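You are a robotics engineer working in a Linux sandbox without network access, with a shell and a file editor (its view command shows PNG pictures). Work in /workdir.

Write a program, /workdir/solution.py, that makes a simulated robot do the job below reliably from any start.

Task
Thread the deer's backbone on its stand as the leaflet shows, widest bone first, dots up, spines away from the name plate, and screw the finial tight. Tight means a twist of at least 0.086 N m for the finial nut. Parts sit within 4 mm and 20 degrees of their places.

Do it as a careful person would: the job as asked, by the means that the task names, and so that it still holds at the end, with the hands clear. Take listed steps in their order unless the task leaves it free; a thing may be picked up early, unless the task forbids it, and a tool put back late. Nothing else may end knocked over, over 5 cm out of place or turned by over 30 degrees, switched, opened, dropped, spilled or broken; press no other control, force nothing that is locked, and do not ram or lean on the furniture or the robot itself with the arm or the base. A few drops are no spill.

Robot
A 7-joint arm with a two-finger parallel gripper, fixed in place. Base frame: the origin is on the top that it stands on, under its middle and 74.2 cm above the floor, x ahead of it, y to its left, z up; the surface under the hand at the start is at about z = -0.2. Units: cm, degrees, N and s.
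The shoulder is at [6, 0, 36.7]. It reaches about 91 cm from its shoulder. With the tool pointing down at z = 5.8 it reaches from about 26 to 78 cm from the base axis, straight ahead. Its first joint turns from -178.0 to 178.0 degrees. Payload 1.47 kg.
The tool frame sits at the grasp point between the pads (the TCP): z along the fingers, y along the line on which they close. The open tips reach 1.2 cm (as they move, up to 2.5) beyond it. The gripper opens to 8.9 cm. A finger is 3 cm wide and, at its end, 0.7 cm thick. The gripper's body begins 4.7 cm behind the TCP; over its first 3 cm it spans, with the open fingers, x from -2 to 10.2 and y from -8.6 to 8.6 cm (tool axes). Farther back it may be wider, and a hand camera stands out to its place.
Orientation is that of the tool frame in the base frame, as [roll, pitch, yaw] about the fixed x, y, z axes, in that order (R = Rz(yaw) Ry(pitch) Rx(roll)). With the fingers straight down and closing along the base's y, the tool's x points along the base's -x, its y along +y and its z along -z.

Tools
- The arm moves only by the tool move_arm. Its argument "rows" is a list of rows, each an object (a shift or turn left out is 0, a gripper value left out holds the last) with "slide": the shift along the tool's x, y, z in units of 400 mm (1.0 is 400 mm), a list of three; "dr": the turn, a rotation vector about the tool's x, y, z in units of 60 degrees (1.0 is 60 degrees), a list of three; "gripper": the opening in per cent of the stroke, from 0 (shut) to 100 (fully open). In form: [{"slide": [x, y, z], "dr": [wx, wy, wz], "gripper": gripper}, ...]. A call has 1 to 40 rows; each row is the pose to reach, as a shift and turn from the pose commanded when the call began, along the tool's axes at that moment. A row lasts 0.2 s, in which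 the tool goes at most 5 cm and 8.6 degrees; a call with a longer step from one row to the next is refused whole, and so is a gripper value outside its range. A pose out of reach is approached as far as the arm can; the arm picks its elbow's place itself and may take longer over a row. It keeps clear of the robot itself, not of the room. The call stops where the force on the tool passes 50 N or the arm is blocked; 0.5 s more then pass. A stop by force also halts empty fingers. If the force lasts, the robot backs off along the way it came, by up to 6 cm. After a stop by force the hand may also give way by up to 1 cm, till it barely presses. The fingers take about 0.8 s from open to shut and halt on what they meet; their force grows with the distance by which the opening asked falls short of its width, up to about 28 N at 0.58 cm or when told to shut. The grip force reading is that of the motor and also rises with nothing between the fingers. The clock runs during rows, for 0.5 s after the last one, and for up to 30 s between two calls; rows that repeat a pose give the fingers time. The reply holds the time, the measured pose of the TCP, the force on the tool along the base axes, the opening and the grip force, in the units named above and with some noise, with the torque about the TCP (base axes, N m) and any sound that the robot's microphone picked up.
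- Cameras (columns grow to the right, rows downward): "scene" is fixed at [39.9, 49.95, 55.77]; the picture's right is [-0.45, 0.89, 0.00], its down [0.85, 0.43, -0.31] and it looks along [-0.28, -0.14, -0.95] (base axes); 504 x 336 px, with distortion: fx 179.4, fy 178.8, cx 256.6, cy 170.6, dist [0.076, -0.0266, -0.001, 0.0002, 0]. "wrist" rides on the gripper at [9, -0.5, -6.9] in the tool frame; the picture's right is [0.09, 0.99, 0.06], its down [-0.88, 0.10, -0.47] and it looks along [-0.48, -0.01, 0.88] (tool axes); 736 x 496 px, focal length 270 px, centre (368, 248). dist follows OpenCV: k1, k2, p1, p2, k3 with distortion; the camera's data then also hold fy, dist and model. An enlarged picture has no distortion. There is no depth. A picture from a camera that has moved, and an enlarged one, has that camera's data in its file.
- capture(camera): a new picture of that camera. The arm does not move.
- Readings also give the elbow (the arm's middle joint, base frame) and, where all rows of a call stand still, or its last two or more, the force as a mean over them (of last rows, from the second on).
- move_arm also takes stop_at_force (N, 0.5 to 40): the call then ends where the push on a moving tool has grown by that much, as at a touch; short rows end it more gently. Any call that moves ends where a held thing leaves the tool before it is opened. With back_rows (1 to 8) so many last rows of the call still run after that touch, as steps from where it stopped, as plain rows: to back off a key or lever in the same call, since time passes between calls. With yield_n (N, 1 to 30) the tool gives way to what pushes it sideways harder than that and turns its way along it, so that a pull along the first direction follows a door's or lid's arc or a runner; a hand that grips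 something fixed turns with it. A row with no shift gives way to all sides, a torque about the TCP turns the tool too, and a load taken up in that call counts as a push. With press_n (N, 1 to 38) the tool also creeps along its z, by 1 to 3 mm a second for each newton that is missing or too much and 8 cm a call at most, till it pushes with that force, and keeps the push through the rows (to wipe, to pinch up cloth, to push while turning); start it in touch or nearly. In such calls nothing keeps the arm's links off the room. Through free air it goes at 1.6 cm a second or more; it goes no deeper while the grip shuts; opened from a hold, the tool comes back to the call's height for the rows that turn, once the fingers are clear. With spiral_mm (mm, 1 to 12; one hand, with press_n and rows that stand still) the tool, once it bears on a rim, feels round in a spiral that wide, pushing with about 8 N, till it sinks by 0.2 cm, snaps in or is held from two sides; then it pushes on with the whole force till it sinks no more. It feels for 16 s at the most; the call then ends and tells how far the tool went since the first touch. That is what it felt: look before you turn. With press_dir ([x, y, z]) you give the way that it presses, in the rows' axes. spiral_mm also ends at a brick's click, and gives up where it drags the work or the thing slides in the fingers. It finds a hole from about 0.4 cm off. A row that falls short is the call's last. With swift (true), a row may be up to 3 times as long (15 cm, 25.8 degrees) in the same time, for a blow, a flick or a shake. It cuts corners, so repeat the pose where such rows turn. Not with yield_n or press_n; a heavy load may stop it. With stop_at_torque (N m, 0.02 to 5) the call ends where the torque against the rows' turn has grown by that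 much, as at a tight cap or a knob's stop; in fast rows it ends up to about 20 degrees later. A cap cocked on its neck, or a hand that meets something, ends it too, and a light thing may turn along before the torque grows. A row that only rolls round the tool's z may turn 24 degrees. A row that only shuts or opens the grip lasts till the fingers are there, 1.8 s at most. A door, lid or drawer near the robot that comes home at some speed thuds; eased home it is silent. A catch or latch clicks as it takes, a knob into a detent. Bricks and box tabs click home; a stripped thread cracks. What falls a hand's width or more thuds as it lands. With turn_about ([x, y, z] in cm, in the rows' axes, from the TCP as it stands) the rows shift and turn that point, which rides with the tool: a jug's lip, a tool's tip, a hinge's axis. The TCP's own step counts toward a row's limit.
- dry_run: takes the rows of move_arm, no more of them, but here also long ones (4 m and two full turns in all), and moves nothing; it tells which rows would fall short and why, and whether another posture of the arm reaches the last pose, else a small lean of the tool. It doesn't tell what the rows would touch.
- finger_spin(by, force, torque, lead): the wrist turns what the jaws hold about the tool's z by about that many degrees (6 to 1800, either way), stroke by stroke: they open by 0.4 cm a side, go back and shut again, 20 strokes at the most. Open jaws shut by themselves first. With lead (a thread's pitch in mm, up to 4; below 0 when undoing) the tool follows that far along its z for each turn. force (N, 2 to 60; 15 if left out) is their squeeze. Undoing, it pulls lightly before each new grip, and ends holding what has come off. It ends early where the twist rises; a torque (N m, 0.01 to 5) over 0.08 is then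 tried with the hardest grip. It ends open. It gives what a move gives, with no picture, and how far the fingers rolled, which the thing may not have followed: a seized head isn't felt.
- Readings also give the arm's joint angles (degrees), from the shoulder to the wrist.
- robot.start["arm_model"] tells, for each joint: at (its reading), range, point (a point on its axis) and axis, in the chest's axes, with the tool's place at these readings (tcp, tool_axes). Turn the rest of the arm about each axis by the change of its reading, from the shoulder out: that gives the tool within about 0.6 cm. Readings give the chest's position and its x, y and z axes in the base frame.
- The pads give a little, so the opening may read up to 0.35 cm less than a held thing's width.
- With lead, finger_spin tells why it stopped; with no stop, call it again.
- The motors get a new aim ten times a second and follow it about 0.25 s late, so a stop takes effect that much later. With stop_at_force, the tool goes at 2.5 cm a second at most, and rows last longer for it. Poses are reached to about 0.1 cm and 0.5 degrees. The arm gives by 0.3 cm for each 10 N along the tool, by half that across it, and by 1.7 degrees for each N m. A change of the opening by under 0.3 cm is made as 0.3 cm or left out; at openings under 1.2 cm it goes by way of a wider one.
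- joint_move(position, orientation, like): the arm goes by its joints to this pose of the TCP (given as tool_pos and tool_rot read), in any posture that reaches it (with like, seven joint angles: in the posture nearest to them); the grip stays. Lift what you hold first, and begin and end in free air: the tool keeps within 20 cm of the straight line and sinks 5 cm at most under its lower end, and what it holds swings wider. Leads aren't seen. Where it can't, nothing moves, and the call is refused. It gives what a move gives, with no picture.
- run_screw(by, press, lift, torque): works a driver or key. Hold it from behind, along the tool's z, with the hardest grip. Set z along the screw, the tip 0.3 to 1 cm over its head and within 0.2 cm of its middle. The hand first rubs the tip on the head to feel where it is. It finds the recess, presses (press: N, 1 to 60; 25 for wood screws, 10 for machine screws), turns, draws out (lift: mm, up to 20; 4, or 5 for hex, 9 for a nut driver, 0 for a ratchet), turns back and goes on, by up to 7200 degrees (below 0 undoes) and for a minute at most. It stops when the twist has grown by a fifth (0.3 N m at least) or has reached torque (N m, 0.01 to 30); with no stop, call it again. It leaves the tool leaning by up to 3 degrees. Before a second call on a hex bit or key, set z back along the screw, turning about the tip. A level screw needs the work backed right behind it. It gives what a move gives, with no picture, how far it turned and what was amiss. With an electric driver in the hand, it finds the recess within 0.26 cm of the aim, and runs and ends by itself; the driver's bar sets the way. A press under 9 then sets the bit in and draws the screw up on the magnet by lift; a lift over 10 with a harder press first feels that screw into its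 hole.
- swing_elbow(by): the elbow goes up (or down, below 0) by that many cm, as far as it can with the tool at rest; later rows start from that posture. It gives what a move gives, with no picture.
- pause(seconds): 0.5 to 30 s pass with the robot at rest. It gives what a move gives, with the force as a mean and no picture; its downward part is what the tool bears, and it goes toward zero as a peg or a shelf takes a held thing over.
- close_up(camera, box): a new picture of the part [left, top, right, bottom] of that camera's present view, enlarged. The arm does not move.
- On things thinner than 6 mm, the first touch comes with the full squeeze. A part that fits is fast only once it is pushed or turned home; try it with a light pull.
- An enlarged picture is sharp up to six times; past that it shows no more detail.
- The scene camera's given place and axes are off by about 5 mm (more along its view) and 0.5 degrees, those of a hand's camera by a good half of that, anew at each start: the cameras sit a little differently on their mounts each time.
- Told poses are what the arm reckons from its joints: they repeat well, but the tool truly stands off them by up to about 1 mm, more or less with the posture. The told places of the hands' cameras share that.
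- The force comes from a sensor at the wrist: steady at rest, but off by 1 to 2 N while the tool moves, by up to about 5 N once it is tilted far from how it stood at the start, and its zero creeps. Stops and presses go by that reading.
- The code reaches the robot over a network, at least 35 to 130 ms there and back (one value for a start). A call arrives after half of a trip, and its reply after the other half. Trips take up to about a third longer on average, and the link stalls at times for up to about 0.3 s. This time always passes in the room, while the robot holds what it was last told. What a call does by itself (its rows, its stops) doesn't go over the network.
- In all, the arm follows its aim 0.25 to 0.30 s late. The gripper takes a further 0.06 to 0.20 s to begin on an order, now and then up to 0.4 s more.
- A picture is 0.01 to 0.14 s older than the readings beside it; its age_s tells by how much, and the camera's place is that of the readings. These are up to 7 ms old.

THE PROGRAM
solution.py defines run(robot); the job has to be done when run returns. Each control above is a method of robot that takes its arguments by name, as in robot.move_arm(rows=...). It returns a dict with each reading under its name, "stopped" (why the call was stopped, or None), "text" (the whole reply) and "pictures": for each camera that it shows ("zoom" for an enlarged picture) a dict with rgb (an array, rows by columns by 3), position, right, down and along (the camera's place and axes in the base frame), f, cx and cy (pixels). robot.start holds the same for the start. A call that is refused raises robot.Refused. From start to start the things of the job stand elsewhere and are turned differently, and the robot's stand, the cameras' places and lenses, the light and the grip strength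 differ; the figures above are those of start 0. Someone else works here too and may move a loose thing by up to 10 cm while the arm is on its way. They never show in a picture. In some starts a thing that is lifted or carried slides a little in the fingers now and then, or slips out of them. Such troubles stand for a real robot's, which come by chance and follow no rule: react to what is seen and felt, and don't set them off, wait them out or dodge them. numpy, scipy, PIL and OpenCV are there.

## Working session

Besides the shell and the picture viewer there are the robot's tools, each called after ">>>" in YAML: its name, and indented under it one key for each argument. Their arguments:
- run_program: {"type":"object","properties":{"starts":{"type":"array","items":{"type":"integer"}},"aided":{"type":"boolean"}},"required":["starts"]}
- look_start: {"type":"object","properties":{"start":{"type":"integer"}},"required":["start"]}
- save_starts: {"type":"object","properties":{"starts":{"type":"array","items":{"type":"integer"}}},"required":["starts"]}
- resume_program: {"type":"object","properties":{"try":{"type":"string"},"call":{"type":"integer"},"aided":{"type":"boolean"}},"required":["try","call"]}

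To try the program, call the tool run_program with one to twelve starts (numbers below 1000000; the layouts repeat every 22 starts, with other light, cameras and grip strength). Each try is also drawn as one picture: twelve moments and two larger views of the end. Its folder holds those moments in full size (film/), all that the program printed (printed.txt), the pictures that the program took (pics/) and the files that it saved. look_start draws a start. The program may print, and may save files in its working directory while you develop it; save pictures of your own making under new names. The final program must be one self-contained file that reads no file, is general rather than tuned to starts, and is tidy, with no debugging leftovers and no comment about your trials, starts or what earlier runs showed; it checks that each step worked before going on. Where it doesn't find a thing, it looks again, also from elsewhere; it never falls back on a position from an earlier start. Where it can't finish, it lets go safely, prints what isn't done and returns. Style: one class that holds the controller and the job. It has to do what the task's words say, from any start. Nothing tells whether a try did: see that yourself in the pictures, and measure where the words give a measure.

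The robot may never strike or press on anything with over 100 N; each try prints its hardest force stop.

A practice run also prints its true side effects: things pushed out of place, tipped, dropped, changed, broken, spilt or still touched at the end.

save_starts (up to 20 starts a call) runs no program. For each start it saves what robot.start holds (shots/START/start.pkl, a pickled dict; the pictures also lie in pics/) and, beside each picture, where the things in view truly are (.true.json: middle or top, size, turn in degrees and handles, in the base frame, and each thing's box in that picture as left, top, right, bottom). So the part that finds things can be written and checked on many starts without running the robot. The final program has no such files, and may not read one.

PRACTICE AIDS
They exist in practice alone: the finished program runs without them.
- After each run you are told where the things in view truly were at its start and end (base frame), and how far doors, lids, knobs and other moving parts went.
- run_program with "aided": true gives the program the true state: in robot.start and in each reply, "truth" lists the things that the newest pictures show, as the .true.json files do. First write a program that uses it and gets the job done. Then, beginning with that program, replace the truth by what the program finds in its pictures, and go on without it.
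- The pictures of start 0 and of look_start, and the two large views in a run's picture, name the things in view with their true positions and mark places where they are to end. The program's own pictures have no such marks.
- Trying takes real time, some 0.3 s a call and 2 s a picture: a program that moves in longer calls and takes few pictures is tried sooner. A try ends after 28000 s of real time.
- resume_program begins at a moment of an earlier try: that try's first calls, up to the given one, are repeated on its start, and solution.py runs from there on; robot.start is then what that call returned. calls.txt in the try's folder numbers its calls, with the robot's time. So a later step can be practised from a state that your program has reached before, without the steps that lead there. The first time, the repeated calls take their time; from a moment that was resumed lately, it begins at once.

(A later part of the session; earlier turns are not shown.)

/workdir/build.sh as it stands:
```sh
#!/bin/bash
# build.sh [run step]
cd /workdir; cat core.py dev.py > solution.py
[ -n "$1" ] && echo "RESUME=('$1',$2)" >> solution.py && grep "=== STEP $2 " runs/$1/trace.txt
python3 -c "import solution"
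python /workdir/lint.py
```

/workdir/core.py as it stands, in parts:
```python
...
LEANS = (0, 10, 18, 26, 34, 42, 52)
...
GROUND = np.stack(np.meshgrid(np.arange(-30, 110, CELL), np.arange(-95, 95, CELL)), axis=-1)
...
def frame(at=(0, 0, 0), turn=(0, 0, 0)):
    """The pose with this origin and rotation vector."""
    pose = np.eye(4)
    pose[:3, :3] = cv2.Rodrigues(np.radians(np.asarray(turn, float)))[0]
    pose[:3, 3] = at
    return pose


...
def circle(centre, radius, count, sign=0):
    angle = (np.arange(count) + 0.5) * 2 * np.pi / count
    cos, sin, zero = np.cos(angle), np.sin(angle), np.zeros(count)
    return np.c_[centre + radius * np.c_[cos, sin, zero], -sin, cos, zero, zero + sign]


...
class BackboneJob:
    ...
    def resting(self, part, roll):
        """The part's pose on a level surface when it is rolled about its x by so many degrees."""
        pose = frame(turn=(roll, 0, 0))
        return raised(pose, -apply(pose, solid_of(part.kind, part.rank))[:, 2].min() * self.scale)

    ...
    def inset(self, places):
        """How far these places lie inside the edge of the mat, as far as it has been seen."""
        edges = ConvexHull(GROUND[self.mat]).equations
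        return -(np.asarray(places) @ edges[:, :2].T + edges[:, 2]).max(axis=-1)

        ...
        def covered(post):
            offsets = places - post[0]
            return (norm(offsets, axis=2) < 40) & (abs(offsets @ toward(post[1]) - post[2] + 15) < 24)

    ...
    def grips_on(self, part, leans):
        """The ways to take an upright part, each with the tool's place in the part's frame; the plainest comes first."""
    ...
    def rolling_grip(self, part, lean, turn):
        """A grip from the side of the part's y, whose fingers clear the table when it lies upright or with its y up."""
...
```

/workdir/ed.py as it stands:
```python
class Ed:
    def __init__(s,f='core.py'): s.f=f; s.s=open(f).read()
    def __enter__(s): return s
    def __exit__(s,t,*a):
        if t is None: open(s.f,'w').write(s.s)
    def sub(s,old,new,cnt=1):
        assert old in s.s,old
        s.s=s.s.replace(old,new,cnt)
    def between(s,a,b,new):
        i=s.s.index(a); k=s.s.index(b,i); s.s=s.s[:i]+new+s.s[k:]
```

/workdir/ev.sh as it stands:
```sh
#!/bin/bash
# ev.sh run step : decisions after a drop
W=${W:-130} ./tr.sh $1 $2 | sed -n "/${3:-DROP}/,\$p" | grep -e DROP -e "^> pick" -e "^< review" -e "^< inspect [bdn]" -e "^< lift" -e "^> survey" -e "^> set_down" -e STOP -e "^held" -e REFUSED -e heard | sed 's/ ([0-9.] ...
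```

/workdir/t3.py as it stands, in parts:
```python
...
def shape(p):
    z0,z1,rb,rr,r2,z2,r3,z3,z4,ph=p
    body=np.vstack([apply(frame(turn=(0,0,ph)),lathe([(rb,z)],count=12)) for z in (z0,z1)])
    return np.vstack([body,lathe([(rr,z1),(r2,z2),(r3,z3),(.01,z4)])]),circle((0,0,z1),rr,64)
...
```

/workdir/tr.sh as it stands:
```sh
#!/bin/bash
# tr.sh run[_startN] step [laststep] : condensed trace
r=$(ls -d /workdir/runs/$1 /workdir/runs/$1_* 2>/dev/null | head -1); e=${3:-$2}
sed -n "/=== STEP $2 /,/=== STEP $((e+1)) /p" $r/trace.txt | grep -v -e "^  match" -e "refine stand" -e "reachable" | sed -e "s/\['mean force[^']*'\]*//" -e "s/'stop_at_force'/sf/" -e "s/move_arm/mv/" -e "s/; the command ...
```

>>> run_program:
  starts: [132,133,134,135,136,137,138,139,140,141,142,143]

```text
start 132: the program ran to its end; ended at 827 s after 476 calls; force stops 0; side effects: none; picture: runs/036_start132/film.png
truly, at the start (base frame, cm): red-dotted vertebra middle [44.9, 51.7, 0.7], turned 103.0 degrees; felt disc middle [41.6, 18.4, 1.7], turned -94.0 degrees; orange-dotted vertebra middle [17.4, 18.4, 0.7], turned -139.0 degrees; felt disc middle [41.3, 13.3, 1.7], turned -94.0 degrees; yellow-dotted vertebra middle [28.0, 25.6, 0.7], turned -70.0 degrees; felt disc middle [40.9, 8.3, 1.7], turned -94.0 degrees; green-dotted vertebra middle [28.7, 67.4, 0.7], turned 40.0 degrees; felt disc middle [40.6, 3.2, 1.7], turned -94.0 degrees; blue-dotted vertebra middle [45.5, 69.1, 0.7], turned -92.0 degrees; felt disc middle [40.3, -1.8, 1.7], turned -94.0 degrees; purple-dotted vertebra middle [23.1, 40.0, 0.7], turned 37.0 degrees; finial nut middle [34.3, 50.9, 0.8], turned -45.0 degrees; backbone stand middle [34.9, 35.7, 8.5], turned -103.0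 degrees; backbone leaflet middle [62.2, 31.4, 13.3], turned -102.0 degrees; disc board middle [40.9, 8.3, 1.0], turned -94.0 degrees
truly, at the end (base frame, cm): red-dotted vertebra middle [36.4, 35.4, 3.6], turned -103.0 degrees; orange-dotted vertebra middle [36.3, 35.4, 5.9], turned -103.0 degrees; yellow-dotted vertebra middle [36.2, 35.5, 8.3], turned -103.0 degrees; green-dotted vertebra middle [36.2, 35.4, 10.6], turned -103.0 degrees; blue-dotted vertebra middle [36.1, 35.5, 12.9], turned -103.0 degrees; purple-dotted vertebra middle [36.0, 35.5, 15.3], turned -103.0 degrees; finial nut middle [35.0, 35.7, 17.3], turned -26.0 degrees; backbone stand middle [35.0, 35.7, 8.5], turned -103.0 degrees; backbone leaflet middle [62.2, 31.4, 13.3], turned -102.0 degrees; disc board middle [40.9, 8.3, 1.0], turned -94.0 degrees
The backbone is threaded and the finial is tight.
real 1709 s

start 133: the program ran to its end; ended at 795 s after 491 calls; force stops 0; side effects: none; picture: runs/036_start133/film.png
truly, at the start (base frame, cm): red-dotted vertebra middle [51.3, -34.2, 0.1], turned 99.0 degrees; felt disc middle [56.2, -17.1, 1.1], turned -34.0 degrees; orange-dotted vertebra middle [56.0, -9.0, 0.1], turned 153.0 degrees; felt disc middle [60.4, -19.9, 1.1], turned -34.0 degrees; yellow-dotted vertebra middle [21.2, 20.0, 0.1], turned -60.0 degrees; felt disc middle [64.5, -22.8, 1.1], turned -34.0 degrees; green-dotted vertebra middle [36.2, -3.8, 0.1], turned 31.0 degrees; felt disc middle [68.7, -25.6, 1.1], turned -34.0 degrees; blue-dotted vertebra middle [18.0, -7.8, 0.1], turned 85.0 degrees; felt disc middle [72.8, -28.4, 1.1], turned -34.0 degrees; purple-dotted vertebra middle [38.5, -23.7, 0.1], turned 118.0 degrees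; finial nut middle [70.1, -41.9, 0.3], turned 134.0 degrees; backbone stand middle [45.4, -13.0, 7.9], turned -45.0 degrees
truly, at the end (base frame, cm): red-dotted vertebra middle [46.4, -12.0, 3.0], turned -45.0 degrees; orange-dotted vertebra middle [46.4, -12.0, 5.3], turned -45.0 degrees; yellow-dotted vertebra middle [46.3, -12.1, 7.6], turned -44.0 degrees; felt disc middle [45.3, -13.1, 8.8], turned -102.0 degrees; green-dotted vertebra middle [46.3, -12.2, 9.9], turned -45.0 degrees; blue-dotted vertebra middle [46.2, -12.2, 12.3], turned -45.0 degrees; felt disc middle [45.3, -13.1, 13.4], turned -113.0 degrees; purple-dotted vertebra middle [46.2, -12.2, 14.6], turned -45.0 degrees; finial nut middle [45.4, -13.0, 16.5], turned 33.0 degrees; backbone stand middle [45.4, -13.0, 7.9], turned -45.0 degrees; backbone leaflet middle [64.2, 10.6, 12.2], turned -53.0 degrees; disc board middle [64.5, -22.8, 0.4], turned -34.0 degrees
The backbone is threaded and the finial is tight.
real 1739 s

start 134: the program ran to its end; ended at 766 s after 468 calls; force stops 0; side effects: none; picture: runs/036_start134/film.png
truly, at the start (base frame, cm): red-dotted vertebra middle [70.0, -20.0, 0.9], turned -75.0 degrees; felt disc middle [35.3, -42.7, 1.9], turned 171.0 degrees; orange-dotted vertebra middle [33.5, -25.1, 0.9], turned 58.0 degrees; yellow-dotted vertebra middle [83.7, -3.1, 0.9], turned -173.0 degrees; green-dotted vertebra middle [51.7, -11.9, 0.9], turned -90.0 degrees; blue-dotted vertebra middle [85.6, -20.8, 0.9], turned -165.0 degrees; felt disc middle [14.9, -39.4, 1.9], turned 171.0 degrees; purple-dotted vertebra middle [32.3, -11.2, 0.9], turned -109.0 degrees; finial nut middle [17.3, -24.1, 1.0], turned 97.0 degrees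; backbone stand middle [51.1, -24.3, 8.9], turned -144.0 degrees
truly, at the end (base frame, cm): red-dotted vertebra middle [51.9, -25.6, 3.9], turned -147.0 degrees; orange-dotted vertebra middle [51.9, -25.5, 6.2], turned -145.0 degrees; yellow-dotted vertebra middle [51.8, -25.4, 8.6], turned -143.0 degrees; green-dotted vertebra middle [51.8, -25.3, 11.0], turned -144.0 degrees; blue-dotted vertebra middle [51.8, -25.3, 13.4], turned -145.0 degrees; purple-dotted vertebra middle [51.8, -25.3, 15.8], turned -144.0 degrees; finial nut middle [51.1, -24.3, 17.8], turned -38.0 degrees; backbone stand middle [51.1, -24.3, 8.9], turned -144.0 degrees; backbone leaflet middle [65.9, -52.7, 14.2], turned -172.0 degrees; disc board middle [25.1, -41.1, 1.2], turned 171.0 degrees
The backbone is threaded and the finial is tight.
real 1805 s

start 135: the program ran to its end; ended at 10 s after 27 calls; force stops 0; side effects: none; picture: runs/036_start135/film.png
truly, at the start (base frame, cm): red-dotted vertebra middle [29.5, -53.9, 0.5], turned 26.0 degrees; felt disc middle [39.8, -38.7, 1.4], turned -55.0 degrees; orange-dotted vertebra middle [19.6, -4.0, 0.5], turned 51.0 degrees; felt disc middle [42.8, -42.8, 1.4], turned -55.0 degrees; yellow-dotted vertebra middle [17.0, -24.2, 0.5], turned -164.0 degrees; felt disc middle [45.7, -47.0, 1.4], turned -55.0 degrees; green-dotted vertebra middle [38.8, -62.4, 0.5], turned 69.0 degrees; felt disc middle [48.7, -51.1, 1.4], turned -55.0 degrees; blue-dotted vertebra middle [34.3, -31.8, 0.5], turned 96.0 degrees; felt disc middle [51.6, -55.3, 1.4], turned -55.0 degrees; purple-dotted vertebra middle [3.8, -32.4, 0.5], turned -165.0 degrees; finial nut middle [37.1, -46.6, 0.6], turned -123.0 degrees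; backbone leaflet middle [49.2, -20.4, 13.2], turned -55.0 degrees; backbone stand middle [26.3, -37.8, 8.3], turned -52.0 degrees; disc board middle [45.7, -47.0, 0.8], turned -55.0 degrees
truly, at the end (base frame, cm): red-dotted vertebra middle [29.5, -53.9, 0.5], turned 26.0 degrees; felt disc middle [39.8, -38.7, 1.4], turned -55.0 degrees; orange-dotted vertebra middle [19.6, -4.0, 0.5], turned 51.0 degrees; felt disc middle [42.8, -42.8, 1.4], turned -55.0 degrees; yellow-dotted vertebra middle [17.0, -24.2, 0.5], turned -164.0 degrees; felt disc middle [45.7, -47.0, 1.4], turned -55.0 degrees; green-dotted vertebra middle [38.8, -62.4, 0.5], turned 69.0 degrees; felt disc middle [48.7, -51.1, 1.4], turned -55.0 degrees; blue-dotted vertebra middle [34.3, -31.8, 0.5], turned 96.0 degrees; felt disc middle [51.6, -55.3, 1.4], turned -55.0 degrees; purple-dotted vertebra middle [3.8, -32.4, 0.5], turned -165.0 degrees; finial nut middle [37.1, -46.6, 0.6], turned -123.0 degrees; backbone leaflet middle [49.2, -20.4, 13.2], turned -55.0 degrees; backbone stand middle [26.3, -37.8, 8.3], turned -52.0 degrees; disc board middle [45.7, -47.0, 0.8], turned -55.0 degrees
Traceback (most recent call last):
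  File "solution.py", line 1563, in f
    try: return inner(s,*a)
                ~~~~~^^^^^^
  File "solution.py", line 1462, in prepare
    raise RuntimeError("the stand was not found")
RuntimeError: the stand was not found

Stopped at bone 1: the stand was not found. Not put on: bone 1, a felt disc, bone 2, a felt disc, bone 3, a felt disc, bone 4, a felt disc, bone 5, a felt disc, bone 6, the finial.
real 22 s

start 136: the program ran to its end; ended at 796 s after 456 calls; force stops 0; side effects: none; picture: runs/036_start136/film.png
truly, at the start (base frame, cm): red-dotted vertebra middle [42.2, 13.8, 0.6], turned 178.0 degrees; felt disc middle [60.7, 1.0, 1.6], turned -44.0 degrees; orange-dotted vertebra middle [33.4, 25.9, 0.6], turned -22.0 degrees; felt disc middle [64.3, -2.5, 1.6], turned -44.0 degrees; yellow-dotted vertebra middle [66.1, -25.6, 0.6], turned 7.0 degrees; felt disc middle [68.0, -6.0, 1.6], turned -44.0 degrees; green-dotted vertebra middle [42.3, -20.3, 0.6], turned -67.0 degrees; felt disc middle [71.7, -9.5, 1.6], turned -44.0 degrees; blue-dotted vertebra middle [16.9, 13.0, 0.6], turned 129.0 degrees; felt disc middle [75.3, -13.0, 1.6], turned -44.0 degrees; purple-dotted vertebra middle [33.9, 37.6, 0.6], turned 61.0 degrees; finial nut middle [32.7, -5.1, 0.8], turned -91.0 degrees; backbone leaflet middle [62.5, 23.1, 12.2], turned -41.0 degrees; backbone stand middle [47.7, -4.5, 8.5], turned -75.0 degrees; disc board middle [68.0, -6.0, 1.0], turned -44.0 degrees
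truly, at the end (base frame, cm): red-dotted vertebra middle [49.1, -4.1, 3.5], turned -76.0 degrees; orange-dotted vertebra middle [49.0, -4.1, 5.9], turned -75.0 degrees; yellow-dotted vertebra middle [49.0, -4.2, 8.2], turned -75.0 degrees; green-dotted vertebra middle [48.9, -4.1, 10.5], turned -75.0 degrees; blue-dotted vertebra middle [48.9, -4.1, 12.9], turned -75.0 degrees; purple-dotted vertebra middle [48.8, -4.2, 15.2], turned -75.0 degrees; finial nut middle [47.7, -4.5, 17.2], turned 114.0 degrees; backbone stand middle [47.7, -4.5, 8.5], turned -75.0 degrees; disc board middle [68.0, -6.0, 1.0], turned -44.0 degrees; backbone leaflet middle [62.5, 23.1, 12.2], turned -41.0 degrees
The backbone is threaded and the finial is tight.
real 1634 s

start 137: the program ran to its end; ended at 818 s after 489 calls; force stops 0; side effects: none; picture: runs/036_start137/film.png
truly, at the start (base frame, cm): red-dotted vertebra middle [55.6, 6.3, 0.3], turned 73.0 degrees; felt disc middle [64.5, -5.1, 1.2], turned -50.0 degrees; orange-dotted vertebra middle [64.5, -24.3, 0.3], turned 142.0 degrees; felt disc middle [67.7, -8.9, 1.2], turned -50.0 degrees; yellow-dotted vertebra middle [41.4, -13.5, 0.3], turned -9.0 degrees; felt disc middle [71.0, -12.8, 1.2], turned -50.0 degrees; green-dotted vertebra middle [40.0, 16.0, 0.3], turned 54.0 degrees; felt disc middle [74.2, -16.6, 1.2], turned -50.0 degrees; blue-dotted vertebra middle [24.9, 1.6, 0.3], turned 107.0 degrees; felt disc middle [77.4, -20.4, 1.2], turned -50.0 degrees; purple-dotted vertebra middle [24.4, 30.9, 0.3], turned 58.0 degrees; finial nut middle [82.1, -26.7, 0.4], turned 26.0 degrees; backbone leaflet middle [71.7, 16.1, 11.7], turned -33.0 degrees; backbone stand middle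 [46.1, 0.1, 8.0], turned -39.0 degrees
truly, at the end (base frame, cm): red-dotted vertebra middle [47.0, 1.2, 3.2], turned -39.0 degrees; orange-dotted vertebra middle [47.0, 1.2, 5.5], turned -39.0 degrees; yellow-dotted vertebra middle [46.9, 1.1, 7.8], turned -39.0 degrees; green-dotted vertebra middle [46.9, 1.1, 10.1], turned -39.0 degrees; blue-dotted vertebra middle [46.9, 1.0, 12.4], turned -40.0 degrees; felt disc middle [46.0, 0.1, 13.5], turned -143.0 degrees; purple-dotted vertebra middle [46.8, 1.0, 14.7], turned -40.0 degrees; finial nut middle [46.1, 0.1, 16.7], turned -148.0 degrees; backbone stand middle [46.1, 0.1, 8.0], turned -39.0 degrees; backbone leaflet middle [71.7, 16.1, 11.7], turned -33.0 degrees; disc board middle [71.0, -12.8, 0.6], turned -50.0 degrees
The backbone is threaded and the finial is tight.
real 1830 s

start 138: the program ran to its end; ended at 789 s after 483 calls; force stops 0; side effects: none; picture: runs/036_start138/film.png
truly, at the start (base frame, cm): red-dotted vertebra middle [20.7, 65.9, 0.8], turned -76.0 degrees; felt disc middle [40.4, 30.7, 1.7], turned -91.0 degrees; orange-dotted vertebra middle [31.9, 70.1, 0.8], turned -98.0 degrees; felt disc middle [40.3, 25.9, 1.7], turned -91.0 degrees; yellow-dotted vertebra middle [32.5, 59.6, 0.8], turned 50.0 degrees; felt disc middle [40.2, 21.1, 1.7], turned -91.0 degrees; green-dotted vertebra middle [26.6, 8.1, 0.8], turned 24.0 degrees; felt disc middle [40.2, 16.3, 1.7], turned -91.0 degrees; blue-dotted vertebra middle [26.3, 21.3, 0.8], turned -22.0 degrees; felt disc middle [40.1, 11.5, 1.7], turned -91.0 degrees; purple-dotted vertebra middle [15.1, 32.0, 0.8], turned 82.0 degrees; finial nut middle [19.1, 11.3, 0.9], turned 71.0 degrees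; disc board middle [40.2, 21.1, 1.1], turned -91.0 degrees; backbone leaflet middle [55.3, 41.0, 13.3], turned -90.0 degrees
truly, at the end (base frame, cm): red-dotted vertebra middle [30.2, 44.9, 3.5], turned -77.0 degrees; orange-dotted vertebra middle [30.1, 44.9, 5.8], turned -78.0 degrees; yellow-dotted vertebra middle [30.0, 44.9, 8.0], turned -76.0 degrees; green-dotted vertebra middle [29.9, 44.9, 10.2], turned -77.0 degrees; blue-dotted vertebra middle [29.9, 44.8, 12.4], turned -77.0 degrees; purple-dotted vertebra middle [29.8, 44.8, 14.6], turned -77.0 degrees; finial nut middle [28.8, 44.6, 16.5], turned 74.0 degrees; backbone leaflet middle [55.3, 41.0, 13.3], turned -90.0 degrees; backbone stand middle [28.8, 44.6, 8.2], turned -77.0 degrees; disc board middle [40.2, 21.1, 1.1], turned -91.0 degrees
The backbone is threaded and the finial is tight.
real 2011 s

start 139: the program ran to its end; ended at 788 s after 518 calls; force stops 0; side effects: none; picture: runs/036_start139/film.png
truly, at the start (base frame, cm): red-dotted vertebra middle [19.9, -20.8, 0.4], turned 174.0 degrees; felt disc middle [51.7, -1.4, 1.3], turned -57.0 degrees; orange-dotted vertebra middle [42.5, 8.1, 0.4], turned -33.0 degrees; felt disc middle [54.3, -5.5, 1.3], turned -57.0 degrees; yellow-dotted vertebra middle [54.8, -29.8, 0.4], turned -75.0 degrees; felt disc middle [57.0, -9.5, 1.3], turned -57.0 degrees; green-dotted vertebra middle [33.3, 12.5, 0.4], turned 151.0 degrees; felt disc middle [59.7, -13.6, 1.3], turned -57.0 degrees; blue-dotted vertebra middle [19.4, 29.8, 0.4], turned -118.0 degrees; felt disc middle [62.4, -17.7, 1.3], turned -57.0 degrees; purple-dotted vertebra middle [23.7, 14.7, 0.4], turned 22.0 degrees; finial nut middle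 [68.9, -9.5, 0.6], turned -90.0 degrees; backbone leaflet middle [54.9, 17.9, 13.8], turned -46.0 degrees; backbone stand middle [34.1, -3.4, 7.9], turned -32.0 degrees; disc board middle [57.0, -9.5, 0.7], turned -57.0 degrees
truly, at the end (base frame, cm): red-dotted vertebra middle [34.8, -2.2, 3.2], turned -33.0 degrees; felt disc middle [34.0, -3.4, 6.6], turned -42.0 degrees; orange-dotted vertebra middle [34.8, -2.3, 5.5], turned -32.0 degrees; yellow-dotted vertebra middle [34.7, -2.3, 7.7], turned -32.0 degrees; felt disc middle [34.0, -3.5, 8.8], turned -164.0 degrees; green-dotted vertebra middle [34.7, -2.4, 9.9], turned -32.0 degrees; blue-dotted vertebra middle [34.7, -2.4, 12.2], turned -32.0 degrees; purple-dotted vertebra middle [34.6, -2.5, 14.4], turned -32.0 degrees; finial nut middle [34.1, -3.4, 16.3], turned -40.0 degrees; backbone stand middle [34.1, -3.4, 7.9], turned -32.0 degrees; backbone leaflet middle [54.9, 17.9, 13.8], turned -46.0 degrees; disc board middle [57.0, -9.5, 0.7], turned -57.0 degrees
The backbone is threaded and the finial is tight.
real 1429 s

start 140: the program ran to its end; ended at 704 s after 446 calls; force stops 0; side effects: none; picture: runs/036_start140/film.png
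truly, at the start (base frame, cm): red-dotted vertebra middle [34.7, -13.1, 0.0], turned -8.0 degrees; felt disc middle [65.9, -10.1, 1.0], turned -30.0 degrees; orange-dotted vertebra middle [32.7, 12.0, 0.0], turned 0.0 degrees; felt disc middle [70.3, -12.7, 1.0], turned -30.0 degrees; yellow-dotted vertebra middle [62.4, -21.3, 0.0], turned -31.0 degrees; felt disc middle [74.7, -15.2, 1.0], turned -30.0 degrees; green-dotted vertebra middle [46.9, 12.7, 0.0], turned -84.0 degrees; felt disc middle [79.1, -17.7, 1.0], turned -30.0 degrees; blue-dotted vertebra middle [59.9, 0.9, 0.0], turned 108.0 degrees; felt disc middle [83.5, -20.2, 1.0], turned -30.0 degrees; purple-dotted vertebra middle [52.8, -27.0, 0.0], turned 71.0 degrees; finial nut middle [56.3, -15.6, 0.2], turned 96.0 degrees; backbone stand middle [49.3, -6.9, 7.9], turned 7.0 degrees
truly, at the end (base frame, cm): red-dotted vertebra middle [49.0, -5.5, 3.0], turned 7.0 degrees; felt disc middle [49.3, -6.9, 4.1], turned -123.0 degrees; orange-dotted vertebra middle [49.0, -5.5, 5.3], turned 7.0 degrees; yellow-dotted vertebra middle [49.0, -5.6, 7.6], turned 7.0 degrees; green-dotted vertebra middle [49.0, -5.7, 10.0], turned 7.0 degrees; felt disc middle [49.3, -6.9, 11.1], turned -112.0 degrees; blue-dotted vertebra middle [49.1, -5.7, 12.3], turned 7.0 degrees; purple-dotted vertebra middle [49.1, -5.8, 14.6], turned 7.0 degrees; finial nut middle [49.2, -6.9, 16.6], turned -161.0 degrees; backbone stand middle [49.2, -6.9, 7.9], turned 7.0 degrees; backbone leaflet middle [71.9, 14.3, 12.7], turned -40.0 degrees; disc board middle [74.7, -15.2, 0.4], turned -30.0 degrees
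The backbone is threaded and the finial is tight.
real 1659 s

start 141: the program ran to its end; ended at 862 s after 519 calls; force stops 0; side effects: none; picture: runs/036_start141/film.png
truly, at the start (base frame, cm): red-dotted vertebra middle [36.2, 61.6, 0.4], turned 77.0 degrees; felt disc middle [41.8, 33.3, 1.3], turned -87.0 degrees; orange-dotted vertebra middle [29.3, 26.4, 0.4], turned -40.0 degrees; felt disc middle [42.1, 28.4, 1.3], turned -87.0 degrees; yellow-dotted vertebra middle [47.5, 57.7, 0.4], turned 90.0 degrees; felt disc middle [42.4, 23.6, 1.3], turned -87.0 degrees; green-dotted vertebra middle [20.2, 35.5, 0.4], turned 90.0 degrees; felt disc middle [42.6, 18.7, 1.3], turned -87.0 degrees; blue-dotted vertebra middle [41.8, 72.2, 0.4], turned 59.0 degrees; felt disc middle [42.9, 13.8, 1.3], turned -87.0 degrees; purple-dotted vertebra middle [31.1, 6.2, 0.4], turned 117.0 degrees; finial nut middle [48.4, 44.0, 0.5], turned -73.0 degrees; backbone stand middle [33.1, 45.2, 8.0], turned -93.0 degrees; disc board middle [42.4, 23.6, 0.7], turned -87.0 degrees
truly, at the end (base frame, cm): red-dotted vertebra middle [34.5, 45.1, 3.2], turned -94.0 degrees; orange-dotted vertebra middle [34.4, 45.1, 5.5], turned -94.0 degrees; yellow-dotted vertebra middle [34.4, 45.1, 7.7], turned -93.0 degrees; green-dotted vertebra middle [34.3, 45.1, 10.0], turned -94.0 degrees; felt disc middle [33.1, 45.1, 11.1], turned -19.0 degrees; blue-dotted vertebra middle [34.2, 45.1, 12.2], turned -94.0 degrees; purple-dotted vertebra middle [34.1, 45.1, 14.5], turned -93.0 degrees; finial nut middle [33.1, 45.1, 16.4], turned -173.0 degrees; backbone stand middle [33.1, 45.1, 8.0], turned -93.0 degrees; backbone leaflet middle [61.7,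 43.9, 12.9], turned -98.0 degrees; disc board middle [42.4, 23.6, 0.7], turned -87.0 degrees
The backbone is threaded and the finial is tight.
real 1675 s

start 142: the program ran to its end; ended at 729 s after 439 calls; force stops 0; side effects: none; picture: runs/036_start142/film.png
truly, at the start (base frame, cm): red-dotted vertebra middle [40.6, 10.9, 0.8], turned -149.0 degrees; felt disc middle [65.4, -11.8, 1.8], turned -58.0 degrees; orange-dotted vertebra middle [37.6, -30.2, 0.8], turned 102.0 degrees; felt disc middle [68.1, -16.2, 1.8], turned -58.0 degrees; yellow-dotted vertebra middle [25.9, 21.7, 0.8], turned -31.0 degrees; felt disc middle [70.8, -20.5, 1.8], turned -58.0 degrees; green-dotted vertebra middle [31.9, -4.8, 0.8], turned -156.0 degrees; felt disc middle [73.5, -24.9, 1.8], turned -58.0 degrees; blue-dotted vertebra middle [18.6, 6.9, 0.8], turned -170.0 degrees; felt disc middle [76.2, -29.2, 1.8], turned -58.0 degrees; purple-dotted vertebra middle [56.2, -37.0, 0.8], turned 72.0 degrees; finial nut middle [52.1, 7.1, 1.0], turned -61.0 degrees; backbone stand middle [48.9, -2.5, 8.7], turned -37.0 degrees; backbone leaflet middle [71.4, 14.0, 13.6], turned -42.0 degrees
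truly, at the end (base frame, cm): red-dotted vertebra middle [49.8, -1.4, 3.7], turned -36.0 degrees; orange-dotted vertebra middle [49.7, -1.4, 6.1], turned -37.0 degrees; yellow-dotted vertebra middle [49.6, -1.5, 8.5], turned -36.0 degrees; green-dotted vertebra middle [49.7, -1.5, 10.8], turned -37.0 degrees; blue-dotted vertebra middle [49.6, -1.6, 13.2], turned -36.0 degrees; purple-dotted vertebra middle [49.6, -1.7, 15.5], turned -37.0 degrees; finial nut middle [48.9, -2.5, 17.5], turned 153.0 degrees; backbone leaflet middle [71.4, 14.0, 13.6], turned -42.0 degrees; backbone stand middle [48.9, -2.5, 8.7], turned -37.0 degrees; disc board middle [70.8, -20.5, 1.1], turned -58.0 degrees
The backbone is threaded and the finial is tight.
real 1391 s

start 143: the program ran to its end; ended at 875 s after 626 calls; force stops 0; side effects: none; picture: runs/036_start143/film.png
truly, at the start (base frame, cm): red-dotted vertebra middle [24.7, 6.7, 0.7], turned 132.0 degrees; felt disc middle [52.7, -12.2, 1.7], turned -41.0 degrees; orange-dotted vertebra middle [35.2, -29.6, 0.7], turned 118.0 degrees; felt disc middle [56.5, -15.6, 1.7], turned -41.0 degrees; yellow-dotted vertebra middle [60.7, -51.3, 0.7], turned 66.0 degrees; felt disc middle [60.3, -19.0, 1.7], turned -41.0 degrees; green-dotted vertebra middle [39.6, -39.0, 0.7], turned -33.0 degrees; felt disc middle [64.2, -22.3, 1.7], turned -41.0 degrees; blue-dotted vertebra middle [44.9, -2.4, 0.7], turned 31.0 degrees; felt disc middle [68.0, -25.7, 1.7], turned -41.0 degrees; purple-dotted vertebra middle [21.4, -14.3, 0.7], turned -29.0 degrees; finial nut middle [75.1, -28.0, 0.8], turned -32.0 degrees; backbone leaflet middle [60.1, 6.9, 13.0], turned -48.0 degrees; backbone stand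 middle [41.6, -15.5, 8.6], turned -43.0 degrees
truly, at the end (base frame, cm): red-dotted vertebra middle [42.6, -14.4, 3.6], turned -43.0 degrees; orange-dotted vertebra middle [42.5, -14.5, 6.0], turned -44.0 degrees; yellow-dotted vertebra middle [42.4, -14.5, 8.3], turned -43.0 degrees; green-dotted vertebra middle [42.4, -14.5, 10.7], turned -43.0 degrees; blue-dotted vertebra middle [42.4, -14.6, 13.1], turned -43.0 degrees; purple-dotted vertebra middle [42.3, -14.7, 15.4], turned -43.0 degrees; finial nut middle [73.0, -33.9, 0.9], turned -21.0 degrees; disc board middle [60.3, -19.0, 1.0], turned -41.0 degrees
   ~~~~~~~~~~~~~~~~~~~~~~~~~^^^^^^^^^^
  File "solution.py", line 1449, in screw_finial
    self.fetch("nut", 0, attempt)
    ~~~~~~~~~~^^^^^^^^^^^^^^^^^^^
  File "solution.py", line 1544, in f
    t=time.time(); r=getattr(BackboneJob,name)(s,*a,**k); s.log('<',name,d(r),'(%.1fs)'%(time.time()-t)); return r
                     ~~~~~~~~~~~~~~~~~~~~~~~~~^^^^^^^^^^
  File "solution.py", line 1278, in fetch
    raise RuntimeError("it could not be picked up")
RuntimeError: it could not be picked up

Stopped at the finial: it could not be picked up. Not put on: the finial.
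real 857 s
```

```bash
cd /workdir; grep -v "match " runs/036_start135/trace.txt | cut -c1-330 | sed 's/ ([0-9.]*s)//' | grep -v -e "refine" -e "inspect None" | head -24; grep stand runs/036_start135/trace.txt | grep -v spot | cut -c1-120; ls runs/036_start135/pics | grep wrist.png
```

```text
   #2 t1.5 move_arm 4  [44.44, -19.49, 35.03] F [0.1, -0.1, -0.2] Tz -0.01 w 8.89 0.0  
spot pic 2 [('bone', [36.0, -31.0]), ('bone', [66.0, -46.0]), ('bone', [34.0, -54.0]), ('bone', [50.0, -36.0]), ('bone', [45.0, -29.0]), ('bone', [38.0, 8.0]), ('bone', [42.0, -60.0]), ('bone', [60.0, -44.0]), ('bone', [40.0, -22.0]), ('bone', [52.0, -42.0]), ('stand', [58.0, -40.0]), ('stand', [44.0, -22.0]), ('disc', [52.0, -5
< inspect bone4 [ 35.6  -31.55  -0.5 ] yaw 96.3 tilt 0.0
< inspect disc0 [ 51.94 -55.37   1.17] yaw 126.0 tilt 0.0
< inspect disc0 [ 40.03 -38.62   1.17] yaw 126.0 tilt 0.0
< inspect disc0 [ 43.01 -42.81   1.17] yaw 126.0 tilt 0.0
< inspect disc0 [ 45.99 -47.     1.17] yaw 126.0 tilt 0.0
< inspect disc0 [ 48.97 -51.18   1.17] yaw 126.0 tilt 0.0
< inspect nut0 [ 37.28 -46.65  -0.5 ] yaw 0.0 tilt 0.0
> survey  [ 44.44 -19.49]
< survey False
   #26 t8.8 move_arm 2 {'stop_at_force': 8} [44.44, -19.48, 35.01] F [0.0, -0.1, -0.2] Tz -0.01 w 8.89 0.0  ['mean force: [0.01, -0.05, -0.17]']
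   #27 t9.9 move_arm 2  [44.44, -19.48, 35.01] F [0.1, -0.1, -0.2] Tz -0.01 w 8.89 0.0  ['mean force: [0.02, -0.05, -0.18]']
  match stand pic13 score 0.36 [ 59.89 -39.81  -0.5 ]
  refine stand pic[13] q0.26 [ 60.02 -39.84  -0.74] yaw 169.7 tilt 0.0 d [ 0.13 -0.04 -0.24]
  match stand pic14 score 0.39 [ 45.33 -22.64  -0.5 ]
  refine stand pic[14] q0.35 [ 44.97 -22.7   -0.08] yaw 124.6 tilt 0.0 d [-0.36 -0.06  0.42]
000_wrist.png
001_wrist.png
003_wrist.png
```

```bash
cd /workdir && N=45 W=110 ./ev.sh 036_start143 13 fetch
```

```text
> pick nut0 [ 75.16 -28.12  -0.3 ] yaw 0.0 [23]
< inspect nut0 [ 75.12 -27.97  -0.3 ] yaw 0.0
< review nut0 [ 75.12 -27.97  -0.3 ] yaw 0.0
   #592 t828.2 mv 5  [74.85, -27.83, 7.61] F [-0.1, 0.5, -0.7] Tz -0.01 w 0.0 22.6 STOP stopped in row 5: the 
< lift False
> pick nut0 [ 75.12 -27.97  -0.3 ] yaw 0.0 [14]
< review None
> survey  [ 74.87 -27.83]
< inspect nut0 [ 72.39 -34.78   0.89] yaw 145.3 tilt 87.8
< inspect nut0 [ 72.47 -34.72   0.87] yaw 146.1 tilt 85.4
< review nut0 [ 72.47 -34.72   0.87] yaw 146.1 tilt 85.4
< inspect nut0 [ 72.48 -34.84   1.28] yaw 146.3 tilt 86.5
< review nut0 [ 72.48 -34.84   1.28] yaw 146.3 tilt 86.5
< inspect nut0 [ 72.49 -34.72   0.88] yaw 146.2 tilt 86.1
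< review nut0 [ 72.49 -34.72   0.88] yaw 146.2 tilt 86.1
< inspect nut0 [ 72.46 -34.71   0.87] yaw 145.9 tilt 85.5
< review nut0 [ 72.46 -34.71   0.87] yaw 145.9 tilt 85.5
< inspect nut0 [ 72.5  -34.75   0.87] yaw 146.3 tilt 85.2
< review nut0 [ 72.5  -34.75   0.87] yaw 146.3 tilt 85.2
< inspect nut0 [ 72.48 -34.73   0.88] yaw 146.4 tilt 85.6
< review nut0 [ 72.48 -34.73   0.88] yaw 146.4 tilt 85.6
```

```bash
cd /workdir && python - <<'E'
import cv2,numpy as np
a=cv2.imread('runs/036_start135/pics/003_wrist.png'); m=cv2.imread('runs/036_start135/map.png'); m=cv2.resize(m,(m.shape[1]*496//m.shape[0],496))
m2=cv2.imread('runs/036_start143/map.png'); cv2.circle(m2,(int((72.5+30)*4),int((95+34.7)*4)),8,(0,0,255),2); m2=cv2.resize(m2,m.shape[1::-1])
cv2.imwrite('v/a.png',np.hstack([a,m,m2]))
E
grep -o "leaflet .*" runs/036_start135/trace.txt; grep -o "leaflet .*" runs/036_start143/trace.txt | tail -1
```

```text
leaflet [ 46.  -33.   -0.5] yaw -54.0 tilt 0.0
leaflet [53.   1.  -0.3] yaw -48.0 tilt 0.0
```

View /workdir/v/a.png

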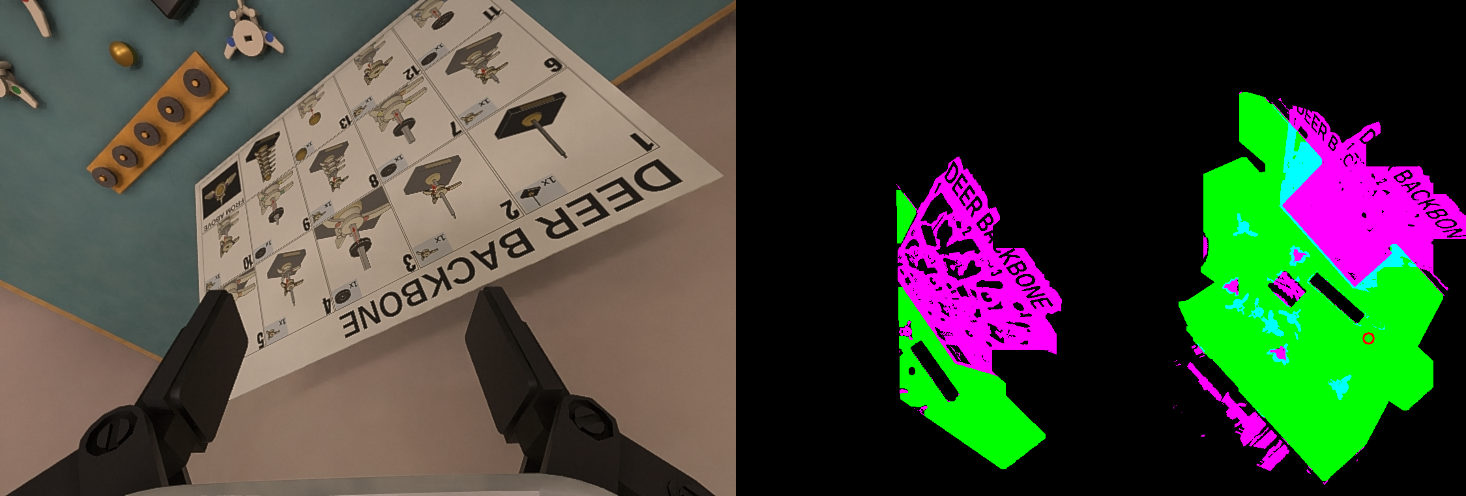

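```bash
cd /workdir && cat mc.py && python - <<'E'
from ed import Ed
with Ed() as e:
    e.sub('''        """How far these places lie inside the edge of the mat, as far as it has been seen."""
        edges = ConvexHull(GROUND[self.mat]).equations
''','''        """How far these places lie inside the known part of the table, from the robot's foot to all mat that has been seen."""
        edges = ConvexHull(np.vstack([GROUND[self.mat], circle((0, 0, 0), 13, 12)[:, :2]])).equations
''')
    e.sub('''            posts.sort(key=lambda post: -worth[covered(post)].sum())
            for index in np.flatnonzero(self.inset([post[0] for post in posts]) > 14):
''','''            posts.sort(key=lambda post: -worth[covered(post)].sum())
            insets = self.inset([post[0] for post in posts])
            for index in sorted(np.flatnonzero(insets > 0), key=lambda index: -min(14, insets[index])):
''')
    e.sub('''        if part.roll == 90:
            return [self.rolling_grip(part, *choice) for choice in ((85, 0), (85, 180), (72, 0))]
        return self.grips_on(part, LEANS)[0 if part.roll else 1:]
''','''        if part.roll != 90:
            return self.grips_on(part, LEANS)[0 if part.roll else 1:]
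        if part.kind == "bone":
            return [self.rolling_grip(part, *choice) for choice in ((85, 0), (85, 180), (72, 0))]
        below = inv(self.resting(part, 90)) @ frame((0, -self.scale, 0))
        return [Record(**{**vars(grip), "place": below @ frame(turn=(0, 0, yaw)) @ grip.place, "cost": grip.cost + yaw % 90 / 15})
                for grip in self.grips_on(part, LEANS) for yaw in range(0, 360, 45)]
''')
E
./build.sh
```

```text
from offline import *
import sys,time,os
from scipy.spatial import cKDTree
rng=np.random.default_rng(1)
mode=sys.argv[1]; N=int(sys.argv[2])
def free(j,p):
    s=apply(p.pose,solid_of(p.kind,p.rank)[::3]*j.scale)
    if box_distance(apply(inv(j.stand.pose),s)/j.scale,(-6.5,-5,-9),(6.5,5,9)).min()<.3: return False
    if j.leaflet is not None and box_distance(apply(inv(j.leaflet),s),(-22,-.5,-9),(22,21,29)).min()<.3: return False
    if box_distance(apply(inv(frame((*j.board['centre'][:2],0),(0,0,j.board['yaw']))),s),(-12.5,-2.5,-9),(12.5,2.5,9)).min()<.3: return False
    t=cKDTree(s[:,:2])
    return all(q is p or q.kind=='disc' or apart(p.pose,q.pose)>12 or t.query(apply(q.pose,solid_of(q.kind,q.rank)[::3]*j.scale)[:,:2])[0].min()>.3 for q in j.loose)
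direct=bad=tot=0; T=0
for k in range(22):
    j=world(k)
    if not hasattr(j,'board'): continue
    allp=list(j.loose); out=[]
    for _ in range(N):
        r=rng.integers(6); p=[q for q in allp if (q.kind,q.rank)==('bone',r)]
        if not p: continue
        p=Record(**p[0].__dict__); j.stand.load=2.4*r
        if len(sys.argv)>3: p.kind=sys.argv[3]; p.rank=0; p.on_peg=False
        j.loose=[q for q in allp if q.kind!='bone' or q.rank>r]+[p]; home=p.pose
        for _ in range(50):
            if mode=='move': p.pose=frame((*toward(rng.uniform(0,360))*rng.uniform(4,10),0))@home@frame(turn=(0,0,rng.uniform(-20,20)))
            else: p.pose=frame((*(j.stand.pose[:2,3]+toward(rng.uniform(0,360))*rng.uniform(6,16)),j.table),(0,0,rng.uniform(0,360)))
            if free(j,p): break
        else: continue
        p.roll=int(os.environ.get('ROLL',0)); p.pose=p.pose@j.resting(p,p.roll)
        t=time.time(); w=j.ways_to(p,j.next_grips(p)); direct+=bool(w); w=w or j.ways_to(p,j.shifting_grips(p)); tot+=1; T=max(T,time.time()-t)
        if not w:
            bad+=1; l=apply(inv(j.stand.pose),p.pose[:3,3])[:2]; d=hasattr(j,'drags') and len(j.drags(p))
            out.append(f"r{r}@{p.pose[0,3]:.0f},{p.pose[1,3]:.0f}"+(f" st{l[0]:.0f},{l[1]:.0f}" if norm(l)<17 else f" R{norm(p.pose[:2,3]-SHOULDER):.0f}")+(' D' if d else ''))
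    if out and os.environ.get('V'): print(k,' | '.join(out))
print(bad,tot,'direct',direct,'max time %.1f'%T)
```

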